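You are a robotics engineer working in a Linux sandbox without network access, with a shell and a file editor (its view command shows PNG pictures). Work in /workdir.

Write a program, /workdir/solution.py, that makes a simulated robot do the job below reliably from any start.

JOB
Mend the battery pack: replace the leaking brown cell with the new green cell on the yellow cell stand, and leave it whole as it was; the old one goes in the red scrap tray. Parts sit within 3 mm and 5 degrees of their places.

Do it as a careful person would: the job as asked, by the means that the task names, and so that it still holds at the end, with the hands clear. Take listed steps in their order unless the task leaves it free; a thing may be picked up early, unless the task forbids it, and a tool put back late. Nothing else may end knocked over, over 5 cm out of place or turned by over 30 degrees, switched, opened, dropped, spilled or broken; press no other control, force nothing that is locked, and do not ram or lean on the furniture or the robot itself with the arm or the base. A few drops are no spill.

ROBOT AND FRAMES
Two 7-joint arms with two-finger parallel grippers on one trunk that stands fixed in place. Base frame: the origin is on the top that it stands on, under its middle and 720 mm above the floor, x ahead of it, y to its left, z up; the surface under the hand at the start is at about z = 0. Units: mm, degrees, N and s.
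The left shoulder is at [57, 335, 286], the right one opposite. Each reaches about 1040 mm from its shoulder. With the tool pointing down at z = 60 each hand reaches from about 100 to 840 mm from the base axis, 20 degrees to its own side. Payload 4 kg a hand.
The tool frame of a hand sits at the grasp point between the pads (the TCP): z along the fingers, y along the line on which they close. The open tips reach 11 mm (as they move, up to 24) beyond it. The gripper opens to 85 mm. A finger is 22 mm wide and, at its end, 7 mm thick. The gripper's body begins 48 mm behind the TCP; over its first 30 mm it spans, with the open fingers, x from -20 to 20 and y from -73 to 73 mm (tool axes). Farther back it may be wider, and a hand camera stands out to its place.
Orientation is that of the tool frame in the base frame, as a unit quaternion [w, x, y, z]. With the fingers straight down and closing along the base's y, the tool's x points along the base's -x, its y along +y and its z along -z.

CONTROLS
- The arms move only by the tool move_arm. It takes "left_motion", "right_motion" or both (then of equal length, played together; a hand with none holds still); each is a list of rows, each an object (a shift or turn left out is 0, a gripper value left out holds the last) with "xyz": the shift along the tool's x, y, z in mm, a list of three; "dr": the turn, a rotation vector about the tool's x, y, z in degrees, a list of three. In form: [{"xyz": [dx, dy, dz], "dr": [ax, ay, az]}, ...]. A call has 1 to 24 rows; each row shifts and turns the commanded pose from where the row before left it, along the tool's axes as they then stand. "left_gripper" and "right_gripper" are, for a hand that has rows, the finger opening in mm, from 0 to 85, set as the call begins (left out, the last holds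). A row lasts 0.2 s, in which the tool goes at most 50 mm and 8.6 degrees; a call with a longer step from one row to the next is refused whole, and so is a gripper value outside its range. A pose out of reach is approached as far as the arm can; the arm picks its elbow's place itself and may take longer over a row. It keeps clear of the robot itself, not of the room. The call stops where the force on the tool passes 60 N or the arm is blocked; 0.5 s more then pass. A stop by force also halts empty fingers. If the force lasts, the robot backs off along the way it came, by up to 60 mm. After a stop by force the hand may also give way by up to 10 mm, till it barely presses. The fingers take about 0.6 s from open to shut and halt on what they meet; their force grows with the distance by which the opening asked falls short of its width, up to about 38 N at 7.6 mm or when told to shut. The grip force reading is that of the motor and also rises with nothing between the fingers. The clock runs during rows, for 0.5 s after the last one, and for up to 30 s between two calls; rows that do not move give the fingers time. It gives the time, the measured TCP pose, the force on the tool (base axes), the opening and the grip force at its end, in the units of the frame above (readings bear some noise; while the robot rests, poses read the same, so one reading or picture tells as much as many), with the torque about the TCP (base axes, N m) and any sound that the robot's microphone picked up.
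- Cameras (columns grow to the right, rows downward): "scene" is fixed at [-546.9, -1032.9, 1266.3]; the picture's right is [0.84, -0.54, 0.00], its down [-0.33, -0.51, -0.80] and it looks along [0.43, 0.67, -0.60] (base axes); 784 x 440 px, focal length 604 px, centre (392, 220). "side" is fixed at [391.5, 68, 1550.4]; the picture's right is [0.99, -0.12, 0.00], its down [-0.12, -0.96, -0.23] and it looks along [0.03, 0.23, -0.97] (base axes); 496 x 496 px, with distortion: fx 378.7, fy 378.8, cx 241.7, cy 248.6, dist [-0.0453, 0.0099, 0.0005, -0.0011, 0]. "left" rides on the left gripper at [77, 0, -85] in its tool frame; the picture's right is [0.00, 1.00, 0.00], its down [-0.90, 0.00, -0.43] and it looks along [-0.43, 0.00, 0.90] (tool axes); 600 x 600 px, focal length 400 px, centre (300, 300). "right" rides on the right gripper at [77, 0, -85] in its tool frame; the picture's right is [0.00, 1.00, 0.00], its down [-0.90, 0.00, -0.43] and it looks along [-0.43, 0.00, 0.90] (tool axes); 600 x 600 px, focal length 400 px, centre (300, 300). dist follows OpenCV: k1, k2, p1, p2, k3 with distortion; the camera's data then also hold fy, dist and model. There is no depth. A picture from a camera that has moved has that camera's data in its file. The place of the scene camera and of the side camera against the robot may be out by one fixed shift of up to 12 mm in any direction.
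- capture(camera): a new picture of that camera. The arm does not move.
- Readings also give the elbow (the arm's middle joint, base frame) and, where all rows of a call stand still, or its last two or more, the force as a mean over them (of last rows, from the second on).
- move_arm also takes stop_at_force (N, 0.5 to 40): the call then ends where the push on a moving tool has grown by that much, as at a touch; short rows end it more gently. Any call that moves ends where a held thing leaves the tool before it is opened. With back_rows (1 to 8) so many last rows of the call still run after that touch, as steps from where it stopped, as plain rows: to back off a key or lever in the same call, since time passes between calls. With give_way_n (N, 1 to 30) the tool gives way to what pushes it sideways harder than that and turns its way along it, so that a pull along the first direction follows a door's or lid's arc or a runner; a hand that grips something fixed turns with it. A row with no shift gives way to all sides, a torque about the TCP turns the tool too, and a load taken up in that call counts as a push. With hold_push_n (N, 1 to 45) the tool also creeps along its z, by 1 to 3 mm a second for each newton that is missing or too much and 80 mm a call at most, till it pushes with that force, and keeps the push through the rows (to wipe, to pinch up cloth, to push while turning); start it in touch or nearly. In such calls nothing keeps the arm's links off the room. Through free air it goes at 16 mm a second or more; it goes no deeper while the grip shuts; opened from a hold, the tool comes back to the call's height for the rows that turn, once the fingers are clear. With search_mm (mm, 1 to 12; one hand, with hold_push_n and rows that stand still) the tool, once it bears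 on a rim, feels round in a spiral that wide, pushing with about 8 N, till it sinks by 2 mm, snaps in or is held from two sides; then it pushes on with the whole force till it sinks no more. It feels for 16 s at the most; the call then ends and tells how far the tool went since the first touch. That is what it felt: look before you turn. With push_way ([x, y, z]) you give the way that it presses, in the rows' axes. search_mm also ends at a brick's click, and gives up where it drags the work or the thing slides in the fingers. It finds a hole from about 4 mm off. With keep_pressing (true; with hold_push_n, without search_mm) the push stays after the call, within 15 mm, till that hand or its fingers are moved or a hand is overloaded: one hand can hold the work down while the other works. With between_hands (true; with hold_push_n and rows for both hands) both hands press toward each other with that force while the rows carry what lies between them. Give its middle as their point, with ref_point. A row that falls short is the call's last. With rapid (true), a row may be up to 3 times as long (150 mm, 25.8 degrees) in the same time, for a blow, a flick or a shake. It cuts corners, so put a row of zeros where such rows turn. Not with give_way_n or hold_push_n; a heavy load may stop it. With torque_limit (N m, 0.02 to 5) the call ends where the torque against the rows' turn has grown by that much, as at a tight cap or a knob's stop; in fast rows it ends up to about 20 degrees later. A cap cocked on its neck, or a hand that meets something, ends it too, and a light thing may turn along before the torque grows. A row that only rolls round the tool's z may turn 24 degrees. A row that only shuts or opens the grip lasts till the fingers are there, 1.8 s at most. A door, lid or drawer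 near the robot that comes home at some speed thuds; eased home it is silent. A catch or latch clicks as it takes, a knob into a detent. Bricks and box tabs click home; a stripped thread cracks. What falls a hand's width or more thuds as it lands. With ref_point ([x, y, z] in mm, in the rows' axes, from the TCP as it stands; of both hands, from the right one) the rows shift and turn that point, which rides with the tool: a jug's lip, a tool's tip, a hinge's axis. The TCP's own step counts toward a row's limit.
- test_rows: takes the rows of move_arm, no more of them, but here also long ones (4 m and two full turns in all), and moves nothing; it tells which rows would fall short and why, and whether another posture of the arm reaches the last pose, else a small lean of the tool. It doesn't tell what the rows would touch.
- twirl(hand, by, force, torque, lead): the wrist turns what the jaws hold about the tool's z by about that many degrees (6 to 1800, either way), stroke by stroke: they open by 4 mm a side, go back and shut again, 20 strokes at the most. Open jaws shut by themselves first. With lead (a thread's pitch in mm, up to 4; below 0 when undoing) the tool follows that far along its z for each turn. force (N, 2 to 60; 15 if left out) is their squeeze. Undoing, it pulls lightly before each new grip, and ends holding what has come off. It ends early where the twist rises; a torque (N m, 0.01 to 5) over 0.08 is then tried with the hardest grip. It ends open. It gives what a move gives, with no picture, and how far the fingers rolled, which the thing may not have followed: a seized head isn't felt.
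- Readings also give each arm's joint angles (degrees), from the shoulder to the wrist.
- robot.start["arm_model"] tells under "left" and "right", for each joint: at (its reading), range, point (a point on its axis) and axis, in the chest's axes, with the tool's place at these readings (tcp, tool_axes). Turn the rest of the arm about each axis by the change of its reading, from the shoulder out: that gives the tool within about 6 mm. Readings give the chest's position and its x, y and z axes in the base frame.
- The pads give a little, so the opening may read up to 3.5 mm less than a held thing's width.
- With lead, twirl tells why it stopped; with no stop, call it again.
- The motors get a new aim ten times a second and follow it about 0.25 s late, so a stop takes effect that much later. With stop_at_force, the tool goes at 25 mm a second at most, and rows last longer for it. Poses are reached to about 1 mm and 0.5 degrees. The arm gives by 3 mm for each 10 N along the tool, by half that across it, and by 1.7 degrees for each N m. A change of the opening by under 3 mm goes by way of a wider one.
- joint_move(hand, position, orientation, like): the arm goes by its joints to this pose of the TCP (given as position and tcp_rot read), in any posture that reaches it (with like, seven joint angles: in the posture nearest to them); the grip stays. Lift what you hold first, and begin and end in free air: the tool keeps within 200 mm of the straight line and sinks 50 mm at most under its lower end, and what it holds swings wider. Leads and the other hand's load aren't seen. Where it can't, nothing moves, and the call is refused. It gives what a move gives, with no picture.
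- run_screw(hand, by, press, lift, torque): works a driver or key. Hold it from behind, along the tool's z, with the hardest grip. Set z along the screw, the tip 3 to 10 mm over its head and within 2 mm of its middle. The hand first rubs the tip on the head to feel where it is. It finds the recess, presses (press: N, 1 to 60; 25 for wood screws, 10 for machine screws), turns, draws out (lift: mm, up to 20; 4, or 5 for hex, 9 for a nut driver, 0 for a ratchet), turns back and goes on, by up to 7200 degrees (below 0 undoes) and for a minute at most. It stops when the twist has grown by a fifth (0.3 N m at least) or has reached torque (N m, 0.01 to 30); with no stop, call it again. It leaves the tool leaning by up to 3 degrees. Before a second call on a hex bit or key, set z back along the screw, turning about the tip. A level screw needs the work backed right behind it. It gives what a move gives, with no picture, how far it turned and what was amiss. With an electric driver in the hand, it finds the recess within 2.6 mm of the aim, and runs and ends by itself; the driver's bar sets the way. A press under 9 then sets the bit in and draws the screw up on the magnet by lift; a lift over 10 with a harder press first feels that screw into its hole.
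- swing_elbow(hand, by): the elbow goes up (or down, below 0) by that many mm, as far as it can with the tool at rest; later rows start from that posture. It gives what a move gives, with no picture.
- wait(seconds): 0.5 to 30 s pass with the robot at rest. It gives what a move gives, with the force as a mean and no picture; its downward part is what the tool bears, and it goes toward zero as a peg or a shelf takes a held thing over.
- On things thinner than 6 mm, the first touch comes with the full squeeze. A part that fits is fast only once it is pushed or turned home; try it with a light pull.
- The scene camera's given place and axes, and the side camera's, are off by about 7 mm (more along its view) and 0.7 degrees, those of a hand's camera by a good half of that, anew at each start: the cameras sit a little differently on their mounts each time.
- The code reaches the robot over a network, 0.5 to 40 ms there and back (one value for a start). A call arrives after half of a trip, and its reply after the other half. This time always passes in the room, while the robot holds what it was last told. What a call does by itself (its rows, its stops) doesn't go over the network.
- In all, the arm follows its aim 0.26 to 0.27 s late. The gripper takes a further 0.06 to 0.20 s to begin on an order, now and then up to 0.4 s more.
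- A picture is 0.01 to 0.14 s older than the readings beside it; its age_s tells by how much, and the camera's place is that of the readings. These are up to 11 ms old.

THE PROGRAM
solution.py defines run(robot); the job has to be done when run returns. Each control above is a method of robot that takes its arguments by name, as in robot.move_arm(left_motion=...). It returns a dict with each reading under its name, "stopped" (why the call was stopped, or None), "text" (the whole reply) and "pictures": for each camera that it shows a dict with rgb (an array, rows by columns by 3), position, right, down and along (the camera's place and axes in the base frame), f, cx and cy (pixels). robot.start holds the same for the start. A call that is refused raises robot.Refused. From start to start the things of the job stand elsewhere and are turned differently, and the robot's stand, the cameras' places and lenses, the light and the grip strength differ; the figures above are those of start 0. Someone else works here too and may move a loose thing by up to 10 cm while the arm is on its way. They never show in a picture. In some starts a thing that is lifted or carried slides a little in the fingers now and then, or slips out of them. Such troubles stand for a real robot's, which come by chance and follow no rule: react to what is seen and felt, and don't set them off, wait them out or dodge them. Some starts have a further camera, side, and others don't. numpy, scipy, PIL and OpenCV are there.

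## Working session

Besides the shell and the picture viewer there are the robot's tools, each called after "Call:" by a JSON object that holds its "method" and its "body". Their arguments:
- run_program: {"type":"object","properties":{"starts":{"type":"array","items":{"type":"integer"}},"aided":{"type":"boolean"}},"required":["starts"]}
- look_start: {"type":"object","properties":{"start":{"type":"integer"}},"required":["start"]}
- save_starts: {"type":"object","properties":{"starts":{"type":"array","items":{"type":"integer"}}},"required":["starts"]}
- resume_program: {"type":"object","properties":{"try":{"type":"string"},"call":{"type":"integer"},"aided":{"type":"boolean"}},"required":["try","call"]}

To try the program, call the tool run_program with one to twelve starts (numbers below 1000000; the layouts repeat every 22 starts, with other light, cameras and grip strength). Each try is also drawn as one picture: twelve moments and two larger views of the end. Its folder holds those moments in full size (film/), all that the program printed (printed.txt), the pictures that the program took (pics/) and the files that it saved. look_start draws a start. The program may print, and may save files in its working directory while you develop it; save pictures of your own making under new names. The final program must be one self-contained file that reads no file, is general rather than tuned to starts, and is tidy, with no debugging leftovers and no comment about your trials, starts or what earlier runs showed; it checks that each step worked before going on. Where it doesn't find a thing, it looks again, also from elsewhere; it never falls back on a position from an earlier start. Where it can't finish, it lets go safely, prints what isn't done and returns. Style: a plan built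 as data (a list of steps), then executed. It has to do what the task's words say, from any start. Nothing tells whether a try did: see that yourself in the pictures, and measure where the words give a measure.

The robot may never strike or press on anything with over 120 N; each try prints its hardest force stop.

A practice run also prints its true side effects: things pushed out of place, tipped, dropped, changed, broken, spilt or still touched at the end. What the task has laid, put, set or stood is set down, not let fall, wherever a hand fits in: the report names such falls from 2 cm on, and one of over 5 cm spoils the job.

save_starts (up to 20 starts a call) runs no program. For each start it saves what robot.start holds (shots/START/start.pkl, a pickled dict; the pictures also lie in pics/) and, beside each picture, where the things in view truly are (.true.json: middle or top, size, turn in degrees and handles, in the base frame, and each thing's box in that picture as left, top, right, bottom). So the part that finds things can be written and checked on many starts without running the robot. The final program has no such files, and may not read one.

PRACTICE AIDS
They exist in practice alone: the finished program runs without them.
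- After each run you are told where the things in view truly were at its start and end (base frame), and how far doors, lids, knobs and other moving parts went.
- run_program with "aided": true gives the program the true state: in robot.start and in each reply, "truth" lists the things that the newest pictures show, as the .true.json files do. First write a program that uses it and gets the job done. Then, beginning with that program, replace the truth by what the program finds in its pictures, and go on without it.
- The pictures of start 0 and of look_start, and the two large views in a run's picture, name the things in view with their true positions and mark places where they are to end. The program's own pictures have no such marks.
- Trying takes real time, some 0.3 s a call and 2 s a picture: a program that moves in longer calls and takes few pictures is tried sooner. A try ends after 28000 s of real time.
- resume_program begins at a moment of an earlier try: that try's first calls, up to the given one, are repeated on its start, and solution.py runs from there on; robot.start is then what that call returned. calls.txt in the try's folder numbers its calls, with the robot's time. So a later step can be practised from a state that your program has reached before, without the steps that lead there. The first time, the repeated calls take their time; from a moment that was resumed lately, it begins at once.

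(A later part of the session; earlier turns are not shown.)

```bash
cd /workdir; for s in 2235 2259 2265; do echo "### $s"; grep -B9 -A6 "has slid" runs/044_start$s/log.txt | cut -c1-190; done; echo; grep -A16 "DROPPED" runs/044_start2260/log.txt | cut -c1-190 | head -40
```

```text
### 2235
  #41 pack 0.96 n382 [148.8  27.7  39. ] err [-0.2 -0.3 -0. ] yaw -124.9/-125.0 tilt 0.0/0
  #42 cover 0.89 n160 [189.7 -18.7  20.8] err [ 0.7 -0.7 -0.2] yaw -123.0/-123.0 tilt 90.0/90
  #43 pack 0.97 n353 [148.9  27.5  39. ] err [-0.1 -0.5 -0. ] yaw -124.9/-125.0 tilt 0.0/0
  #44 cover 0.96 n175 [173.7 -38.5  20.8] err [ 0.7 -0.5 -0.2] yaw -125.2/-125.0 tilt 90.0/90
  #45 cover 0.60 n136 [174.3 -37.2  20.8] err [ 1.3  0.8 -0.2] yaw -125.1/-125.0 tilt 90.0/90
   grasp right cover gap 60.0 tcp [139.8 -88.3  42.3] lean 0 F[-0.5  0.1  9.1]
  #46 held cover 0.85 n93 d [ 0.5 -0.7  2.7 -0.4 -4.7  1.6] [176.7 -39.  111.1] err [-0.3  1.   2.1] yaw -127.1/-128.0 tilt 89.7/90
  #47 held cover 0.93 n100 d [-1.1  0.1 -0.7 -0.3  2.1  0.7] [173.9 -38.9 107.2] err [-0.1  0.1  0.2] yaw -126.3/-127.0 tilt 90.2/91
  #48 held cover 0.95 n108 d [-2.1 -0.5  1.6 -0.   2.1  0.6] [ 367.9 -223.1  129.8] err [ 0.9  1.9 -3.2] yaw -150.5/-150.0 tilt 44.8/46
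fit the cover: the cover has slid in the fingers
== fit the cover t504 c234 mem378
fit the cover: the right hand cannot reach a free place
== fit the cover t504 c234 mem391
fit the cover: the right hand cannot reach a free place
== fit the cover t504 c234 mem391
fit the cover: the right hand cannot reach a free place
### 2259
  #36 cover 0.90 n152 [ 277.8 -272.    20.8] err [-0.2  2.  -0.2] yaw -0.6/-1.0 tilt 90.0/90
  #37 pack 0.94 n584 [168.  193.3  39. ] err [0.  0.3 0. ] yaw -34.1/-34.0 tilt 0.0/0
  #37 board 0.99 n249 [153.7 203.2  77.6] err [-0.3  0.2  1.6] yaw -34.0/-34.0 tilt 0.6/0
== fit the cover t344 c175 mem336
  #38 cover 1.00 n239 [ 277.8 -274.2   20.8] err [-0.2 -0.2 -0.2] yaw -0.8/-1.0 tilt 90.0/90
  #39 cover 0.80 n164 [ 277.6 -273.4   20.8] err [-0.4  0.6 -0.2] yaw -0.9/-1.0 tilt 90.0/90
   grasp right cover gap 58.6 tcp [ 341.1 -273.9   38.7] lean 0 F[ 0.  -0.1  0.5]
  #40 held cover 0.96 n88 d [-0.7 -0.2  1.7 -0.  -1.7  0.2] [ 276.3 -272.8   63.7] err [-0.7  0.2 -0.3] yaw -0.9/-1.0 tilt 89.5/90
  #41 held cover 0.89 n86 d [-1.7 -0.7  1.9 -0.1  1.   0.3] [ 369.3 -224.   132. ] err [ 1.3  2.  -3. ] yaw -150.5/-150.0 tilt 44.7/45
fit the cover: the cover has slid in the fingers
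== fit the cover t388 c190 mem339
fit the cover: the right hand cannot reach a free place
== fit the cover t388 c190 mem339
fit the cover: the right hand cannot reach a free place
== fit the cover t388 c190 mem339
fit the cover: the right hand cannot reach a free place
### 2265
   t418 c219 right [198.  190.1  98.8] F[0.5 1.2 0.6] gap 16.0 touch
  #46 pack 0.97 n475 [197.  173.3  39. ] err [ 0.   0.3 -0. ] yaw -94.4/-94.0 tilt 0.0/0
  #46 board 1.00 n205 [198.3 190.5  77.5] err [0.3 0.5 1.5] yaw -94.4/-94.0 tilt 0.0/0
== fit the cover t422 c223 mem336
  #47 cover 0.97 n234 [180.9  14.1  20.8] err [-0.1  0.1 -0.2] yaw -146.6/-146.0 tilt 90.0/90
  #48 cover 0.90 n122 [180.9  14.   19.9] err [-0.1 -0.  -1.1] yaw -146.7/-146.0 tilt 87.2/90
   grasp right cover gap 59.6 tcp [133.1 -14.9  40. ] lean 20 F[0.1 0.2 0.3]
  #49 held cover 0.89 n74 d [ 0.  0. -0.  0. -0. -0.] [180.7  14.3  64.2] err [-0.3  0.3 -0.8] yaw -146.7/-146.0 tilt 87.2/90
  #50 held cover 0.93 n79 d [-2.7  0.2  1.7 -0.  -2.5 -0.3] [ 317.3 -136.1  140.6] err [ 2.3  2.9 -1.4] yaw 34.4/34.0 tilt 47.9/49
fit the cover: the cover has slid in the fingers
== fit the cover t468 c239 mem336
fit the cover: the right hand cannot reach a free place
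== fit the cover t468 c239 mem336
fit the cover: the right hand cannot reach a free place
== fit the cover t468 c239 mem336
fit the cover: the right hand cannot reach a free place

  DROPPED ('new cell', 1, 2, 7, 2, 0) [ 95.5 158.7  91.8]
fit the new cell: the right arm has lost the new cell
  #25 pack 1.00 n200 [100.7 159.5  39. ] err [0.7 0.5 0. ] yaw -175.4/-175.0 tilt 0.0/0
  #26 new cell NOT SEEN
  #27 new cell 1.00 n56 [ 44.5 -88.3   9. ] err [-0.5 -1.3 -0. ] yaw -6.1/-96.0 tilt 90.0/90
== fit the new cell t246 c127 mem280
  #28 new cell 0.89 n96 [ 44.1 -87.1   9. ] err [-0.9 -0.1 -0. ] yaw -6.4/-96.0 tilt 90.0/90
  #29 new cell 0.99 n132 [ 45.  -87.1   9. ] err [-0.  -0.1 -0. ] yaw -6.1/-96.0 tilt 90.0/90
   t270 c137 right [ 61.4 -89.1  42.3] F[0.  0.8 0.9] gap 32.1 touch
fit the new cell: the fingers met something on their way to the new cell
  #30 pack 1.00 n248 [100.  158.2  39. ] err [-0.  -0.8  0. ] yaw -175.5/-175.0 tilt 0.0/0
== fit the new cell t284 c143 mem280
  #31 new cell 0.87 n75 [ 44.3 -86.5   9. ] err [-0.7  0.5 -0. ] yaw -6.4/-96.0 tilt 90.0/90
  #32 new cell 1.00 n115 [ 44.  -87.1   9. ] err [-1.  -0.1 -0. ] yaw -6.4/-96.0 tilt 90.0/90
   t302 c151 right [ 66.4 -89.2  41.8] F[ 0.2 -0.3  0.5] gap 32.1 touch
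fit the new cell: the fingers met something on their way to the new cell
  #33 pack 1.00 n206 [100.3 160.1  39. ] err [0.3 1.1 0. ] yaw -175.4/-175.0 tilt 0.0/0
```

```bash
cd /workdir; wc -l src/*; ls runs | tail -15; cat dev/build.sh
```

```text
    33 src/p0_head.py
   212 src/p1_geo.py
   192 src/p2_things.py
   258 src/p3_vision.py
   416 src/p4_motion.py
   959 src/p5_job.py
  2070 total
043_start2254
043_start2255
043_start2256
044_start2235
044_start2257
044_start2258
044_start2259
044_start2260
044_start2261
044_start2262
044_start2263
044_start2264
044_start2265
044_start2266
044_start2268
#!/bin/bash
# build.sh [extra dev files]
cd /workdir; cat src/p0_head.py src/p1_geo.py src/p2_things.py src/p3_vision.py src/p4_motion.py src/p5_job.py "$@" > solution.py
```

```bash
cd /workdir; cat src/p5_job.py | head -520
```

```text
# ---------------------------------------------------------------- grasps and places

HOVER = 45
OVER_PACK = 92
WITHIN_REACH = (240, -80, 0)
MEETING_POINTS = lattice((220, -240, 150), (340, 120, 220), 120)


def hung(yaw, lean=0.0, roll=0.0):
    """Fingers down, the camera towards the yaw; the hand leans that way by lean, and to its left by roll."""
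    return turn(z=yaw + 180) @ turn(y=-lean) @ turn(x=roll) @ FINGERS_DOWN


def pinch(lean, floor, middle):
    """A leaning tool whose finger tips stay above floor, and whose pads cross the z axis at the height middle."""
    tips = floor + 11 * abs(np.sin(np.radians(lean)))
    return shift(z=middle) @ hung(0, lean) @ shift(z=(middle - tips) / np.cos(np.radians(lean)) - 24)


def approaches(tools, distance):
    """Paths that come down to the tool poses as steeply as the plane between the fingers allows."""
    across = tools[:, :3, 1]
    back, paths = (0, 0, 1) - across * across[:, 2:], np.stack([tools, tools], 1)
    paths[:, 0, :3, 3] += distance * back / norm(back, axis=1, keepdims=True)
    return paths


def stands(pose):
    return bool(pose[2, 2] > 0.5)


@dataclass
class Grasp:
    cost: float
    width: float
    tools: np.ndarray   # poses of the tool, which all hold the thing alike


def grasps(thing, pose):
    """Ways to take the thing at that pose."""
    if not stands(pose):
        return list(grasps_of_fallen(thing, pose))
    if thing.name == 'cover':
        spots = [(abs(x) / 5, x, 0) for x in (0, -20, 20, -36, 36)]
        if not thing.fitted:
            spots = [(abs(x) / 2.5 + 3 * z, x, z) for x in (0, -20, 20, -36, 36, -60, 60) for z in (0, 8)]
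        ways = [(cost + abs(lean) / 5, 42, [flat(x, 0, yaw, z) @ pinch(lean, 33, 48)])
                for yaw in (0, 180) for lean in (0, -12, 12, -24, 24, -36) for cost, x, z in spots]
    elif thing.name == 'board':
        ways = [(abs(lean) / 2 + cost, width, [turn(z=yaw + spun) @ pinch(lean, 3.5, 10)])
                for cost, width, yaw in ((0, 16, 0), (30, 26, 90)) for spun in (0, 180) for lean in (0, -12, 12, 24)]
    else:
        ways = [(abs(lean) / 5, 18, turned(pinch(lean, 39 - abs(lean) / 6, 55), 180 if thing.fitted else 20))
                for lean in (0, -13, 13, -25, 25)]    # leaning more, the pads would catch the next cell too
    return [Grasp(cost, width, pose @ np.array(tools)) for cost, width, tools in ways]


def grasps_of_fallen(thing, pose):
    for cost, point, line, width, depth in thing.grips:
        line = pose[:3, :3] @ line
        if abs(line[2]) < 0.75:
            for yaw, lean in itertools.product((0, 180), (0, -20, 20, -35, 35, -45, 45, -55, 55)):
                tool = frame_at(place(pose, [point])[0], line) @ turn(z=yaw) @ pinch(lean, -depth, 0)
                yield Grasp(cost + abs(lean) / 8, width, tool[None] @ shift(z=24 - tip_reach(width)))


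def takeovers(thing, hold, width):
    """Poses, from the tool that holds the thing, in which the other tool can take it by its top; with costs."""
    giver, taker = hand_spheres(opening(width)), hand_spheres(opening(thing.width))
    for grasp in grasps(thing, UPRIGHT):
        for tool in hold @ grasp.tools:
            centres = place(np.array([tool, tool @ shift(z=-HOVER)]), taker[:, :3])
            room = (balls(giver[:, :3], giver[:, 3])(centres) - taker[:, 3]).min()
            if room > 4 and tool[2, 2] > -0.58 and grasp.width == thing.width:
                yield tool, grasp.cost + max(15 - room, 0) + 30 * max(-tool[2, 2], 0)


def nose_presses(pack):
    """Poses of a shut hand whose tips just touch the nose of the pack, with their costs."""
    poses, costs = [], []
    for yaw, lean, roll in itertools.product(range(-80, 81, 20), (20, 32, 44, 56), range(0, 360, 30)):
        tool = hung(yaw, lean) @ turn(z=roll)
        corners = place(tool, lattice((-11, -7, 24), (11, 7, 24)))
        lowest = corners[corners[:, 2] < corners[:, 2].min() + 1].mean(0)
        poses.append(pack.pose @ NOSE_TOP @ shift(*-lowest) @ tool)
        costs.append(lean ** 2 / 200 + abs(yaw) / 20)
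    return np.array(poses), np.array(costs)


def clear_shifts(thing, surroundings):
    """Level shifts that bring the thing into the open without running into anything, each with its cost."""
    points, ends = place(thing.pose, thing.points(12)), place(thing.pose, thing.ends)
    heading = np.degrees(np.arctan2(*(ends[1] - ends[0])[1::-1]))
    lengths = np.arange(0, 201, 4)
    for slant in range(0, 360, 30):
        shifts = lengths[:, None] * turn(z=heading + slant)[:3, 0]
        rooms = np.array([solid(points + shifts[:, None]).min(1) for solid in surroundings])
        clear = np.cumprod((rooms > rooms[:, :1].clip(None, 0) - 1.4).all(0)) > 0
        costs = (45 - rooms.min(0)).clip(0) + lengths / 10 + norm(points.mean(0) + shifts - WITHIN_REACH, axis=1) / 8
        for shortest, longest in ((24, 70), (70, 130), (130, 200)):
            able = np.flatnonzero(clear & (lengths >= shortest) & (lengths <= longest))
            if len(able):
                yield shifts[able[costs[able].argmin()]], costs[able].min() + 15 * (slant % 90 > 0)


def pushes(thing, by):
    """Paths of a shut hand that give the thing this shift, each with its cost."""
    middle, way, spheres = thing.middle(thing.pose), by / norm(by), hand_spheres(0)
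    for yaw, lean, roll in itertools.product(range(0, 360, 45), (0, -20, 20, -40), (0, -20, 20)):
        tools = np.tile(hung(np.degrees(np.arctan2(way[1], way[0])) + yaw, lean, roll), (40, 1, 1))
        tips = place(tools[0], lattice((-11, -7, 24), (11, 7, 24)))
        tools[:, :3, 3] = (*middle[:2] - tips.mean(0)[:2], max(middle[2] - 12, 3) - tips[:, 2].min())
        tools[:, :3, 3] -= np.arange(160, 0, -4)[:, None] * way
        room = (nearest(thing.solids(), place(tools, spheres[:, :3])) - spheres[:, 3]).min(1)
        start = tools[max((room < 3).argmax() - 1, 0)]
        line = [shift(*(by + 5 * way) * share) @ start for share in np.linspace(0, 1, 4)]
        yield [above(line[0], HOVER), *line, above(line[-1], HOVER)], 10 * (yaw % 90 > 0)


@dataclass
class Places:
    """Poses to one of which a thing is to go, what each costs, and from how high it is lowered."""
    poses: np.ndarray
    costs: np.ndarray = 0.0
    rise: float = HOVER

    def paths(self, hold):
        return descents(self.poses @ inv(hold), self.rise)


def tray_places(tray):
    """Places for a cell on the floor of the tray, the flatter the cheaper."""
    poses, costs = [], []
    for yaw, x, side in itertools.product((0, 20, 40, 140, 160, 180, 200, 220, 320, 340), (0, -9, 9), (0, 180)):
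        spot = tray.pose @ flat(x, 0, yaw, TRAY_FLOOR)
        for tilt in (90, 80, 70, 62):
            poses.append(spot @ shift(x=-CELL_LENGTH / 2) @ turn(y=tilt) @ shift(x=-9) @ turn(z=side))
            costs.append((90 - tilt) / 3 + abs(x) / 4 + 6 * abs(np.sin(np.radians(yaw))))
        poses.append(spot @ turn(z=side / 2))
        costs.append(50 + abs(x) / 4)
    return Places(np.array(poses), np.array(costs))


def seat_places(pack, thing):
    poses = [pack.pose @ thing.seat @ turn(z=yaw) for yaw in ((0, 180) if thing.is_cell else (0,))]
    return Places(np.array(poses), rise=OVER_PACK - thing.seat[2, 3])


# ---------------------------------------------------------------- the bench

BEYOND_BENCH = [box(UPRIGHT, (-500, -900, 0), (900, -500, 70)), box(UPRIGHT, (-500, -900, 0), (900, -590, 200)),
                box(UPRIGHT, (-500, 500, 0), (900, 900, 200)), box(UPRIGHT, (-900, -900, 0), (-180, 900, 900))]
ANY_THING = box(UPRIGHT, (*BENCH[0], 0), (*BENCH[1], 110))
ANY_LEAFLET = box(UPRIGHT, (280, -250, 0), (600, 470, 280))
LOOKOUTS = [    # x, y, yaw
    (190, 70, 180), (220, -160, 180), (230, 190, 90), (130, -60, 100), (330, -220, 0), (250, -400, 0), (560, -300, 0)]
CALIBRATION_VIEWS = [   # distance, yaw against the line from the shoulder, offset in the picture
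    (260, 90, -0.3), (260, 90, 0.3), (190, 15, 0), (240, -60, 0.3), (240, -60, -0.3)]
RESTS = {'left': (380, 640, 400), 'right': (380, -430, 380)}
ON_TABLE = np.array([20, 20, 0, 0, 0, 20.0])
NEAR_TABLE = np.array([20, 20, 3, 0, 0, 20.0])
PERCHED = np.array([20, 20, 20, 15, 15, 15.0])
ON_PACK = np.array([5, 5, 3, 2, 2, 5.0])
IN_SEAT = np.array([1, 1, 1, 0, 0, 0.0])
MOUNT_SLACK = np.array([3, 3, 5, 0.3, 0.3, 0.3])
LOOSE_PARTS = ('cover', 'board', 'new cell')
GRID = 5


class Bench:
    """The two hands and what is known of the things before them."""

    def __init__(self, robot):
        self.things = make_things()
        self.pack = self.things['pack']
        self.ignored = None     # a thing that does not count as an obstacle for now
        self.left, self.right = Hand(robot, 'left', self.obstacles), Hand(robot, 'right', self.obstacles)
        self.left.other, self.right.other = self.right, self.left
        self.fixtures = TRUNK + [self.left.arm.column, self.right.arm.column]
        self.grid = np.dstack(np.meshgrid(*[np.arange(a, b, GRID) for a, b in zip(*BENCH)], 0.0, indexing='ij'))
        self.bare = np.zeros(self.grid.shape[:2], bool)
        self.set_fitted(self.things['cover'], True)

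    def set_fitted(self, thing, fitted):
        thing.fitted, thing.pose = fitted, None
        dress(self.pack, self.things['cover'], self.things['board'])

    def pose_of(self, thing):
        return self.pack.pose @ thing.seat if thing.fitted else thing.pose

    def has_seat(self, thing):
        return thing.seat is not None and self.pack.pose is not None

    def holder_of(self, thing):
        return next((hand for hand in (self.left, self.right) if hand.load is thing), None)

    def lost(self):
        return [thing for thing in self.things.values()
                if thing.pose is None and not thing.fitted and not self.holder_of(thing)]

    def others(self, thing):
        """All other things whose places are known."""
        return [other for other in self.things.values() if other is not thing and other.pose is not None]

    def surroundings(self, thing):
        return [solid for other in self.others(thing) for solid in other.solids()] + BEYOND_BENCH

    def obstacles(self):
        """The things that are known, and all the room that a lost one may take up."""
        unknown = {ANY_LEAFLET if thing.name == 'leaflet' else ANY_THING for thing in self.lost()}
        return self.surroundings(self.ignored) + list(unknown)

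    @contextlib.contextmanager
    def ignoring(self, thing):
        self.ignored = thing
        try:
            yield
        finally:
            self.ignored = None

    def rest(self, hand):
        if norm(hand.pose[:3, 3] - RESTS[hand.side]) > 20:
            poses = np.array([shift(*RESTS[hand.side]) @ hung(yaw) for yaw in range(0, 360, 30)])
            hand.approach(poses[:, None], 0, hand.gap, 'its resting place')

    # ---- finding things

    @staticmethod
    def match(thing, view, pose):
        """The thing on the table near that pose; a camera that is not calibrated may see it too high or too low."""
        match = fit([view], thing.patches, pose, shift(*pose[:3, 3]), ON_TABLE if view.calibrated else NEAR_TABLE)
        match.pose[2, 3] = pose[2, 3]
        return match

    def matches_on_pack(self, thing, view):
        """The part in its seat, or caught above it."""
        if not self.has_seat(thing) or (thing.is_cell and self.things['old cell'].fitted):
            return []
        seat = self.pack.pose @ thing.seat
        if thing.is_cell:
            return [fit([view], patches[-1:], seat, seat, IN_SEAT, reaches=(8, 4, 3)) for patches in thing.looks]
        caught = [fit([view], thing.patches, pose, pose, ON_PACK) for pose in (above(seat, z) for z in (0, 10, 25, 40))]
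        return [fit([view], thing.patches, seat, seat, IN_SEAT, reaches=(8, 4, 3)), *caught]

    @staticmethod
    def matches_perched(thing, view, usable):
        """A part that has come to rest on something, at any height and tilt. Its outline says little about its roll."""
        def fits(poses):
            return [fit([view], thing.patches, pose, shift(*thing.middle(pose)), PERCHED, reaches=(24, 16, 8, 4, 3))
                    for pose in poses]

        matches = fits(view.guesses(thing, usable, perched=True))
        for _ in range(2 if matches and not thing.is_cell else 0):
            pose, middle = max(matches, key=lambda match: match.merit).pose, shift(*thing.middle(UPRIGHT))
            matches += fits(pose @ middle @ turn(x=roll) @ inv(middle) for roll in range(0, 360, 30))
        return [match for match in matches
                if match.share > (0.7 if thing.is_cell else 0.55) and thing.is_perched(match.pose)]

    @staticmethod
    def matches_in_depth(thing, view):
        """A part that lies near where it was last seen, at the height and tilt on which both pictures agree."""
        for twin in thing.twins(thing.pose):
            pose = fit([view, thing.view], thing.patches, twin, shift(*twin[:3, 3]), PERCHED / 4).pose
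            match = fit([view], thing.patches, pose, pose, 0, reaches=(3,))
            if match.share > 0.55 and thing.bottom(pose) > -4:
                yield match

    def usable(self, thing, view):
        """The pixels in which to look for the thing: the bench, but for the trunk and other things of its colour."""
        colour = thing.colours[0]
        alike = [place(other.pose, other.points(20)) for other in self.others(thing) if colour in other.colours]
        bench = view.paint([lattice((*BENCH[0], 0), (*BENCH[1], 0), 30)])
        return view.free & bench & ~view.paint(alike + TRUNK_PIECES * (colour == 'dark'))

    def search(self, thing, view, least=0):
        """The best match of the thing, where it should be or else elsewhere, that has at least so many points."""
        def best():
            return max((match for match in matches if match.share > 0.45 and match.count >= max(least, thing.least)),
                       default=None, key=lambda match: match.merit * thing.odds(match.pose))

        def settled():
            return best() and best().share > 0.8

        believed = thing.pose if thing.width else thing.last_pose
        matches = [] if believed is None else [self.match(thing, view, believed)]
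        matches += [match for match in self.matches_on_pack(thing, view) if match.share > 0.6]
        if not settled():
            usable = self.usable(thing, view)
            matches += [self.match(thing, view, pose) for pose in view.guesses(thing, usable)]
            if thing.width and view.calibrated and not settled():
                matches += self.matches_perched(thing, view, usable)
                if believed is not None and thing.view not in (None, view):
                    matches += self.matches_in_depth(thing, view)
        return best()

    def sight(self, thing, view, least=0):
        """Brings what is known of the thing up to date. Tells whether the picture shows it."""
        match = self.search(thing, view, least)
        if match:
            thing.pose, thing.last_pose, thing.view = match.pose, match.pose, view
            if self.has_seat(thing) and thing.offset(match.pose, self.pack.pose @ thing.seat) < 6:
                self.set_fitted(thing, True)
        return bool(match)

    def refind(self, thing, view):
        if not self.sight(thing, view, 30):
            thing.pose = None
            raise Trouble(f'the {thing.name} is not where it was')

    def views_of(self, point, distance, yaw, aside=0.0, leans=(0, -12, -25)):
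        """Tool poses that show the point in the upper half of the picture, with their costs."""
        poses, costs = [], []
        for swivel, lean, roll, more in itertools.product((0, -20, 20, -45, 45), leans, (0, -15, 15), (1, 1.25)):
            tool = hung(yaw + swivel, lean, roll)
            seen = place(tool @ self.right.mount, [np.multiply((aside, -0.15, 1), distance * more)])[0]
            poses.append(shift(*(point - seen)) @ tool)
            costs.append(abs(swivel) / 5 + abs(lean + 12) / 6 + abs(roll) / 3 + (more - 1) * 30)
        return np.array(poses), np.array(costs)

    def close_up(self, thing, distance=190, yaw=None, aside=0.0):
        points = place(thing.pose, thing.points(20))
        yaw = yaw_of(self.right.pose) if yaw is None else yaw
        return self.right.look_at(points, *self.views_of(points.mean(0), distance, yaw, aside))

    def overview(self, x, y, yaw, distance):
        poses, costs = self.views_of((x, y, 0), distance, yaw)
        view = self.right.look_at(lattice((x - 100, y - 100, 0), (x + 100, y + 100, 0), 50), poses, costs)
        self.bare |= view.read(view.maps['table'] * view.free, view.project(self.grid)) > 0.5
        return view

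    def lookouts(self):
        """Pictures in which to look for lost things: of the places where they last were, then of the whole bench."""
        for thing in self.lost():
            if thing.last_pose is not None:
                yield self.overview(*thing.last_pose[:2, 3], yaw_of(self.right.pose), 350)
        for x, y, yaw in LOOKOUTS:
            yield self.overview(x, y, yaw, 500)

    def survey(self, least=2):
        """Finds all that is lost, with at least so many pictures."""
        self.rest(self.left)
        for count, view in enumerate(self.lookouts(), 1):
            for thing in self.lost():
                self.sight(thing, view)
            if count >= least and not self.lost():
                return
        if [thing.name for thing in self.lost()] != ['stand']:
            raise Trouble('not found: ' + ', '.join(thing.name for thing in self.lost()))
        del self.things['stand']

    def calibrate(self):
        """Finds how the right camera sits on its hand, from pictures of the pack taken all round."""
        pack, hand, views, seen = self.pack, self.right, [], []
        bearing = np.degrees(np.arctan2(*(pack.pose[:2, 3] - hand.arm.shoulder[:2])[::-1]))
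        for distance, yaw, aside in CALIBRATION_VIEWS:
            views.append(self.close_up(pack, distance, bearing + yaw, aside))
            self.refind(pack, views[-1])
            seen.append(pack.pose[:3, 3])
            if norm(seen[-1] - np.mean(seen, 0)) > 30:
                raise Trouble('the pack has been moved')
        mean = shift(*(np.mean(seen, 0) - seen[-1])) @ pack.pose
        match = fit(views, pack.patches, mean, mean, ON_TABLE, MOUNT_SLACK, (32, 20, 12, 6, 4, 3))
        if match.share < 0.7:
            raise Trouble('the pictures of the pack do not agree')
        pack.pose = pack.last_pose = match.pose
        hand.mount, hand.calibrated = hand.mount @ match.mount, True
        for thing in self.things.values():
            if thing.view and thing is not pack:
                thing.view.pose, thing.view.calibrated = thing.view.tool @ hand.mount, True
                self.sight(thing, thing.view)

    def check_pack(self, hand):
        """Sees with this hand that the pack is still in its place, which also calibrates the hand's camera roughly."""
        pack, view = self.pack, hand.look()
        seen = self.search(pack, view)
        if not seen or max(np.divide(apart(seen.pose, pack.pose), (5 if hand.calibrated else 15, 4))) > 1:
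            pack.pose = None
            raise Trouble('the pack is not where it was')
        if not hand.calibrated:
            view.pose = shift(*(pack.pose - seen.pose)[:3, 3]) @ view.pose
            fit([view], pack.patches, pack.pose, pack.pose, 0, MOUNT_SLACK * (1, 1, 1, 0.2, 0.2, 0.2), (24, 12, 6, 3))
            hand.mount, hand.calibrated = inv(view.tool) @ view.pose, True

    def inspect(self, name):
        """Sees from close by how a loose part lies, and which way its top faces."""
        thing, hand = self.things[name], self.right

        def facing(cameras):
            """How squarely the cameras face the top, and the underside."""
            poses = np.array([thing.pose, thing.pose @ thing.flip])
            sights = cameras[..., None, :3, 3] - place(poses, thing.mark).mean(1)
            return (sights * poses[:, :3, 2]).sum(-1) / norm(sights, axis=-1)

        def hidden(cameras):
            """What share of the thing lies behind other things."""
            points = place(thing.pose, thing.points(70))
            sights = cameras[:, None, :3, 3] - points
            lines = points + np.arange(12, 150, 12)[:, None, None, None] * sights / norm(sights, axis=-1, keepdims=True)
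            return (nearest(self.surroundings(thing) + self.fixtures, lines) < 0).any(0).mean(1)

        for _ in range(2):
            points = place(thing.pose, thing.points(20))
            distance = 190 if thing.is_cell else 230
            choices = [self.views_of(points.mean(0), distance, yaw, leans=(-12, 10, 25)) for yaw in range(0, 360, 90)]
            poses, costs = (np.concatenate(column) for column in zip(*choices))
            costs += 200 * (0.5 - facing(poses @ hand.mount).max(1)).clip(0) + 200 * hidden(poses @ hand.mount)
            view = hand.look_at(points, poses, costs)
            self.refind(thing, view)
            if thing.fitted:
                return
            if facing(view.pose).max() > 0.3:
                pose = self.match(thing, view, thing.pose @ (UPRIGHT, thing.flip)[facing(view.pose).argmax()]).pose
                if view.share_of('not ' + thing.colours[0], place(pose, thing.mark)) < 0.5:
                    pose = self.match(thing, view, pose @ thing.flip).pose
                thing.pose = thing.last_pose = pose
                return

    def check_seat(self, thing):
        """Sees that the part is in its seat. If it is not, it counts as loose or as lost from now on."""
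        view = self.close_up(self.pack, 210)
        self.set_fitted(thing, True)
        self.sight(self.pack, view)
        self.set_fitted(thing, False)
        self.sight(thing, view)
        if not thing.fitted:
            raise Trouble(f'the {thing.name} is not in its seat')

    def greenness(self):
        """Looks into the open pack. Tells for each well how much more green than brown the rim of its cell is."""
        view = self.close_up(self.pack, 190, yaw_of(self.pack.pose) + 180)
        self.refind(self.pack, view)
        rims = [place(self.pack.pose @ well, drum(8.4, 64.5)) for well in WELLS]
        return np.array([view.share_of('green', rim) - view.share_of('brown', rim) for rim in rims])

    def spot_old_cell(self):
        greenness = self.greenness()
        if np.sort(greenness)[0] > np.sort(greenness)[1] - 0.3:
            raise Trouble('no single cell looks brown')
        self.things['old cell'].seat = self.things['new cell'].seat = WELLS[greenness.argmin()]

    def check_cells(self):
        if self.greenness().min() < 0.2:
            raise Trouble('a well holds no green cell')

    def rate_spots(self, thing, poses, near):
        """For each pose of the thing, the room of bare table round it, and a cost: roomy and near ones are cheap."""
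        points = place(poses, thing.points(25))
        around = cv2.distanceTransform(np.pad(self.bare, 1).astype(np.uint8), cv2.DIST_L2, 5)[1:-1, 1:-1] * GRID
        cells = ((points[..., :2] - BENCH[0]) / GRID).round().astype(int).clip(0, np.array(around.shape) - 1)
        room = np.minimum(around[cells[..., 0], cells[..., 1]], nearest(self.obstacles() + self.fixtures, points))
        costs = (min(70, 30 + points[..., 2].max()) - room.min(1)).clip(0) / 2
        costs += 4 * exposure(poses[:, :3, 3]) + norm(poses[:, :2, 3] - near[:2, 3], axis=1) / 25
        for other in self.others(thing):
            if other.name in LOOSE_PARTS and not stands(other.pose):
                costs += (200 - nearest(other.solids(), points).min(1)).clip(0) / 2
        return room.min(1), costs

    def free_places(self, thing, near):
        """Places on bare table from which the right hand can take the thing again.

        A part that cannot be stood up at once may be laid where a leaning hand can get at it.
        """
        spots = self.grid[::5, ::5][(self.bare & (self.grid[..., 0] < 400))[::5, ::5]]
        ways, found = [(UPRIGHT, 0, 0)], []
        if thing.is_cell or not stands(near):
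            ways.append((thing.laid(near), 45, 80))
        for rest, lean, extra in ways:
            poses = np.array([shift(*spot) @ pose for spot in spots for pose in turned(rest, 30)])
            room, costs = self.rate_spots(thing, poses, near)
            cheapest = np.array([number for number in np.argsort(costs) if room[number] > 20][:240], int)
            tools = np.concatenate([grasp.tools for grasp in grasps(thing, rest)])
            tools = [tool for tool in tools if abs(np.degrees(np.arcsin(-tool[0, 2])) - lean) < 1
                     and abs(tool[1, 1]) > 0.999 and (lean or norm(tool[:2, 3]) < 1)]
            ease = np.full(len(cheapest), -np.inf)
            for tool in tools:
                paths = descents(poses[cheapest] @ inv(rest) @ tool, HOVER)
                ease = np.maximum(ease, self.right.ease(paths, opening(thing.width)))
            found += [(poses[number], extra + costs[number] + (60 - score) / 2)
                      for number, score in zip(cheapest, ease) if np.isfinite(score)]
        if not found:
            raise Trouble(f'there is no free place for the {thing.name}')
        return Places(*(np.array(column) for column in zip(*found)))


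# ---------------------------------------------------------------- the job

NUDGES = [(0, 0, 0), (0, 0, 0), (1.7, 0, 0), (-1.7, 0, 0), (0, 1.7, 0), (0, -1.7, 0)]    # in the frame of the pack


class Job(Bench):
    """The steps. Each goes by the state that it finds, so it can be tried again after any trouble."""

    def prospect(self, thing, hold, width, places):
        """How well the thing, held so, goes to the best of the places; without places, into the left hand."""
        if places is None:
            return -min((cost for _, cost in takeovers(thing, hold, width)), default=np.inf)
        return max(self.right.options(places.paths(hold), places.costs, opening(width))[0], default=-np.inf)

    def plan_grasp(self, thing, places, rise):
        """The grasp with the best prospect, as a tool pose, a width and a posture above it."""
        pose, best = self.pose_of(thing), (-np.inf, None)
        for grasp in grasps(thing, pose):
            score, number, posture = self.right.best(approaches(grasp.tools, rise), grasp.cost, opening(grasp.width))
            if score + (60 - np.min(places.costs) if places else 0) > best[0]:
                tool = grasp.tools[number]
                score += self.prospect(thing, held_as(thing, inv(tool) @ pose), grasp.width, places)
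                best = max(best, (score, tool, grasp.width, posture), key=lambda item: item[0])
        if best[1] is None:
            raise NoGrasp(f'no grasp takes the {thing.name} to its place')
        return best[1:]

    def take(self, thing, places):
        """Grasps the thing so that it can go to one of the places. Tells how far it has to be lifted to be clear."""
        hand = self.right
        for _ in range(4):
            believed = self.pose_of(thing)
            rise = max(HOVER, OVER_PACK - thing.bottom(believed)) if self.on_pack(thing) else HOVER
            tool, width, posture = self.plan_grasp(thing, places, rise)
```

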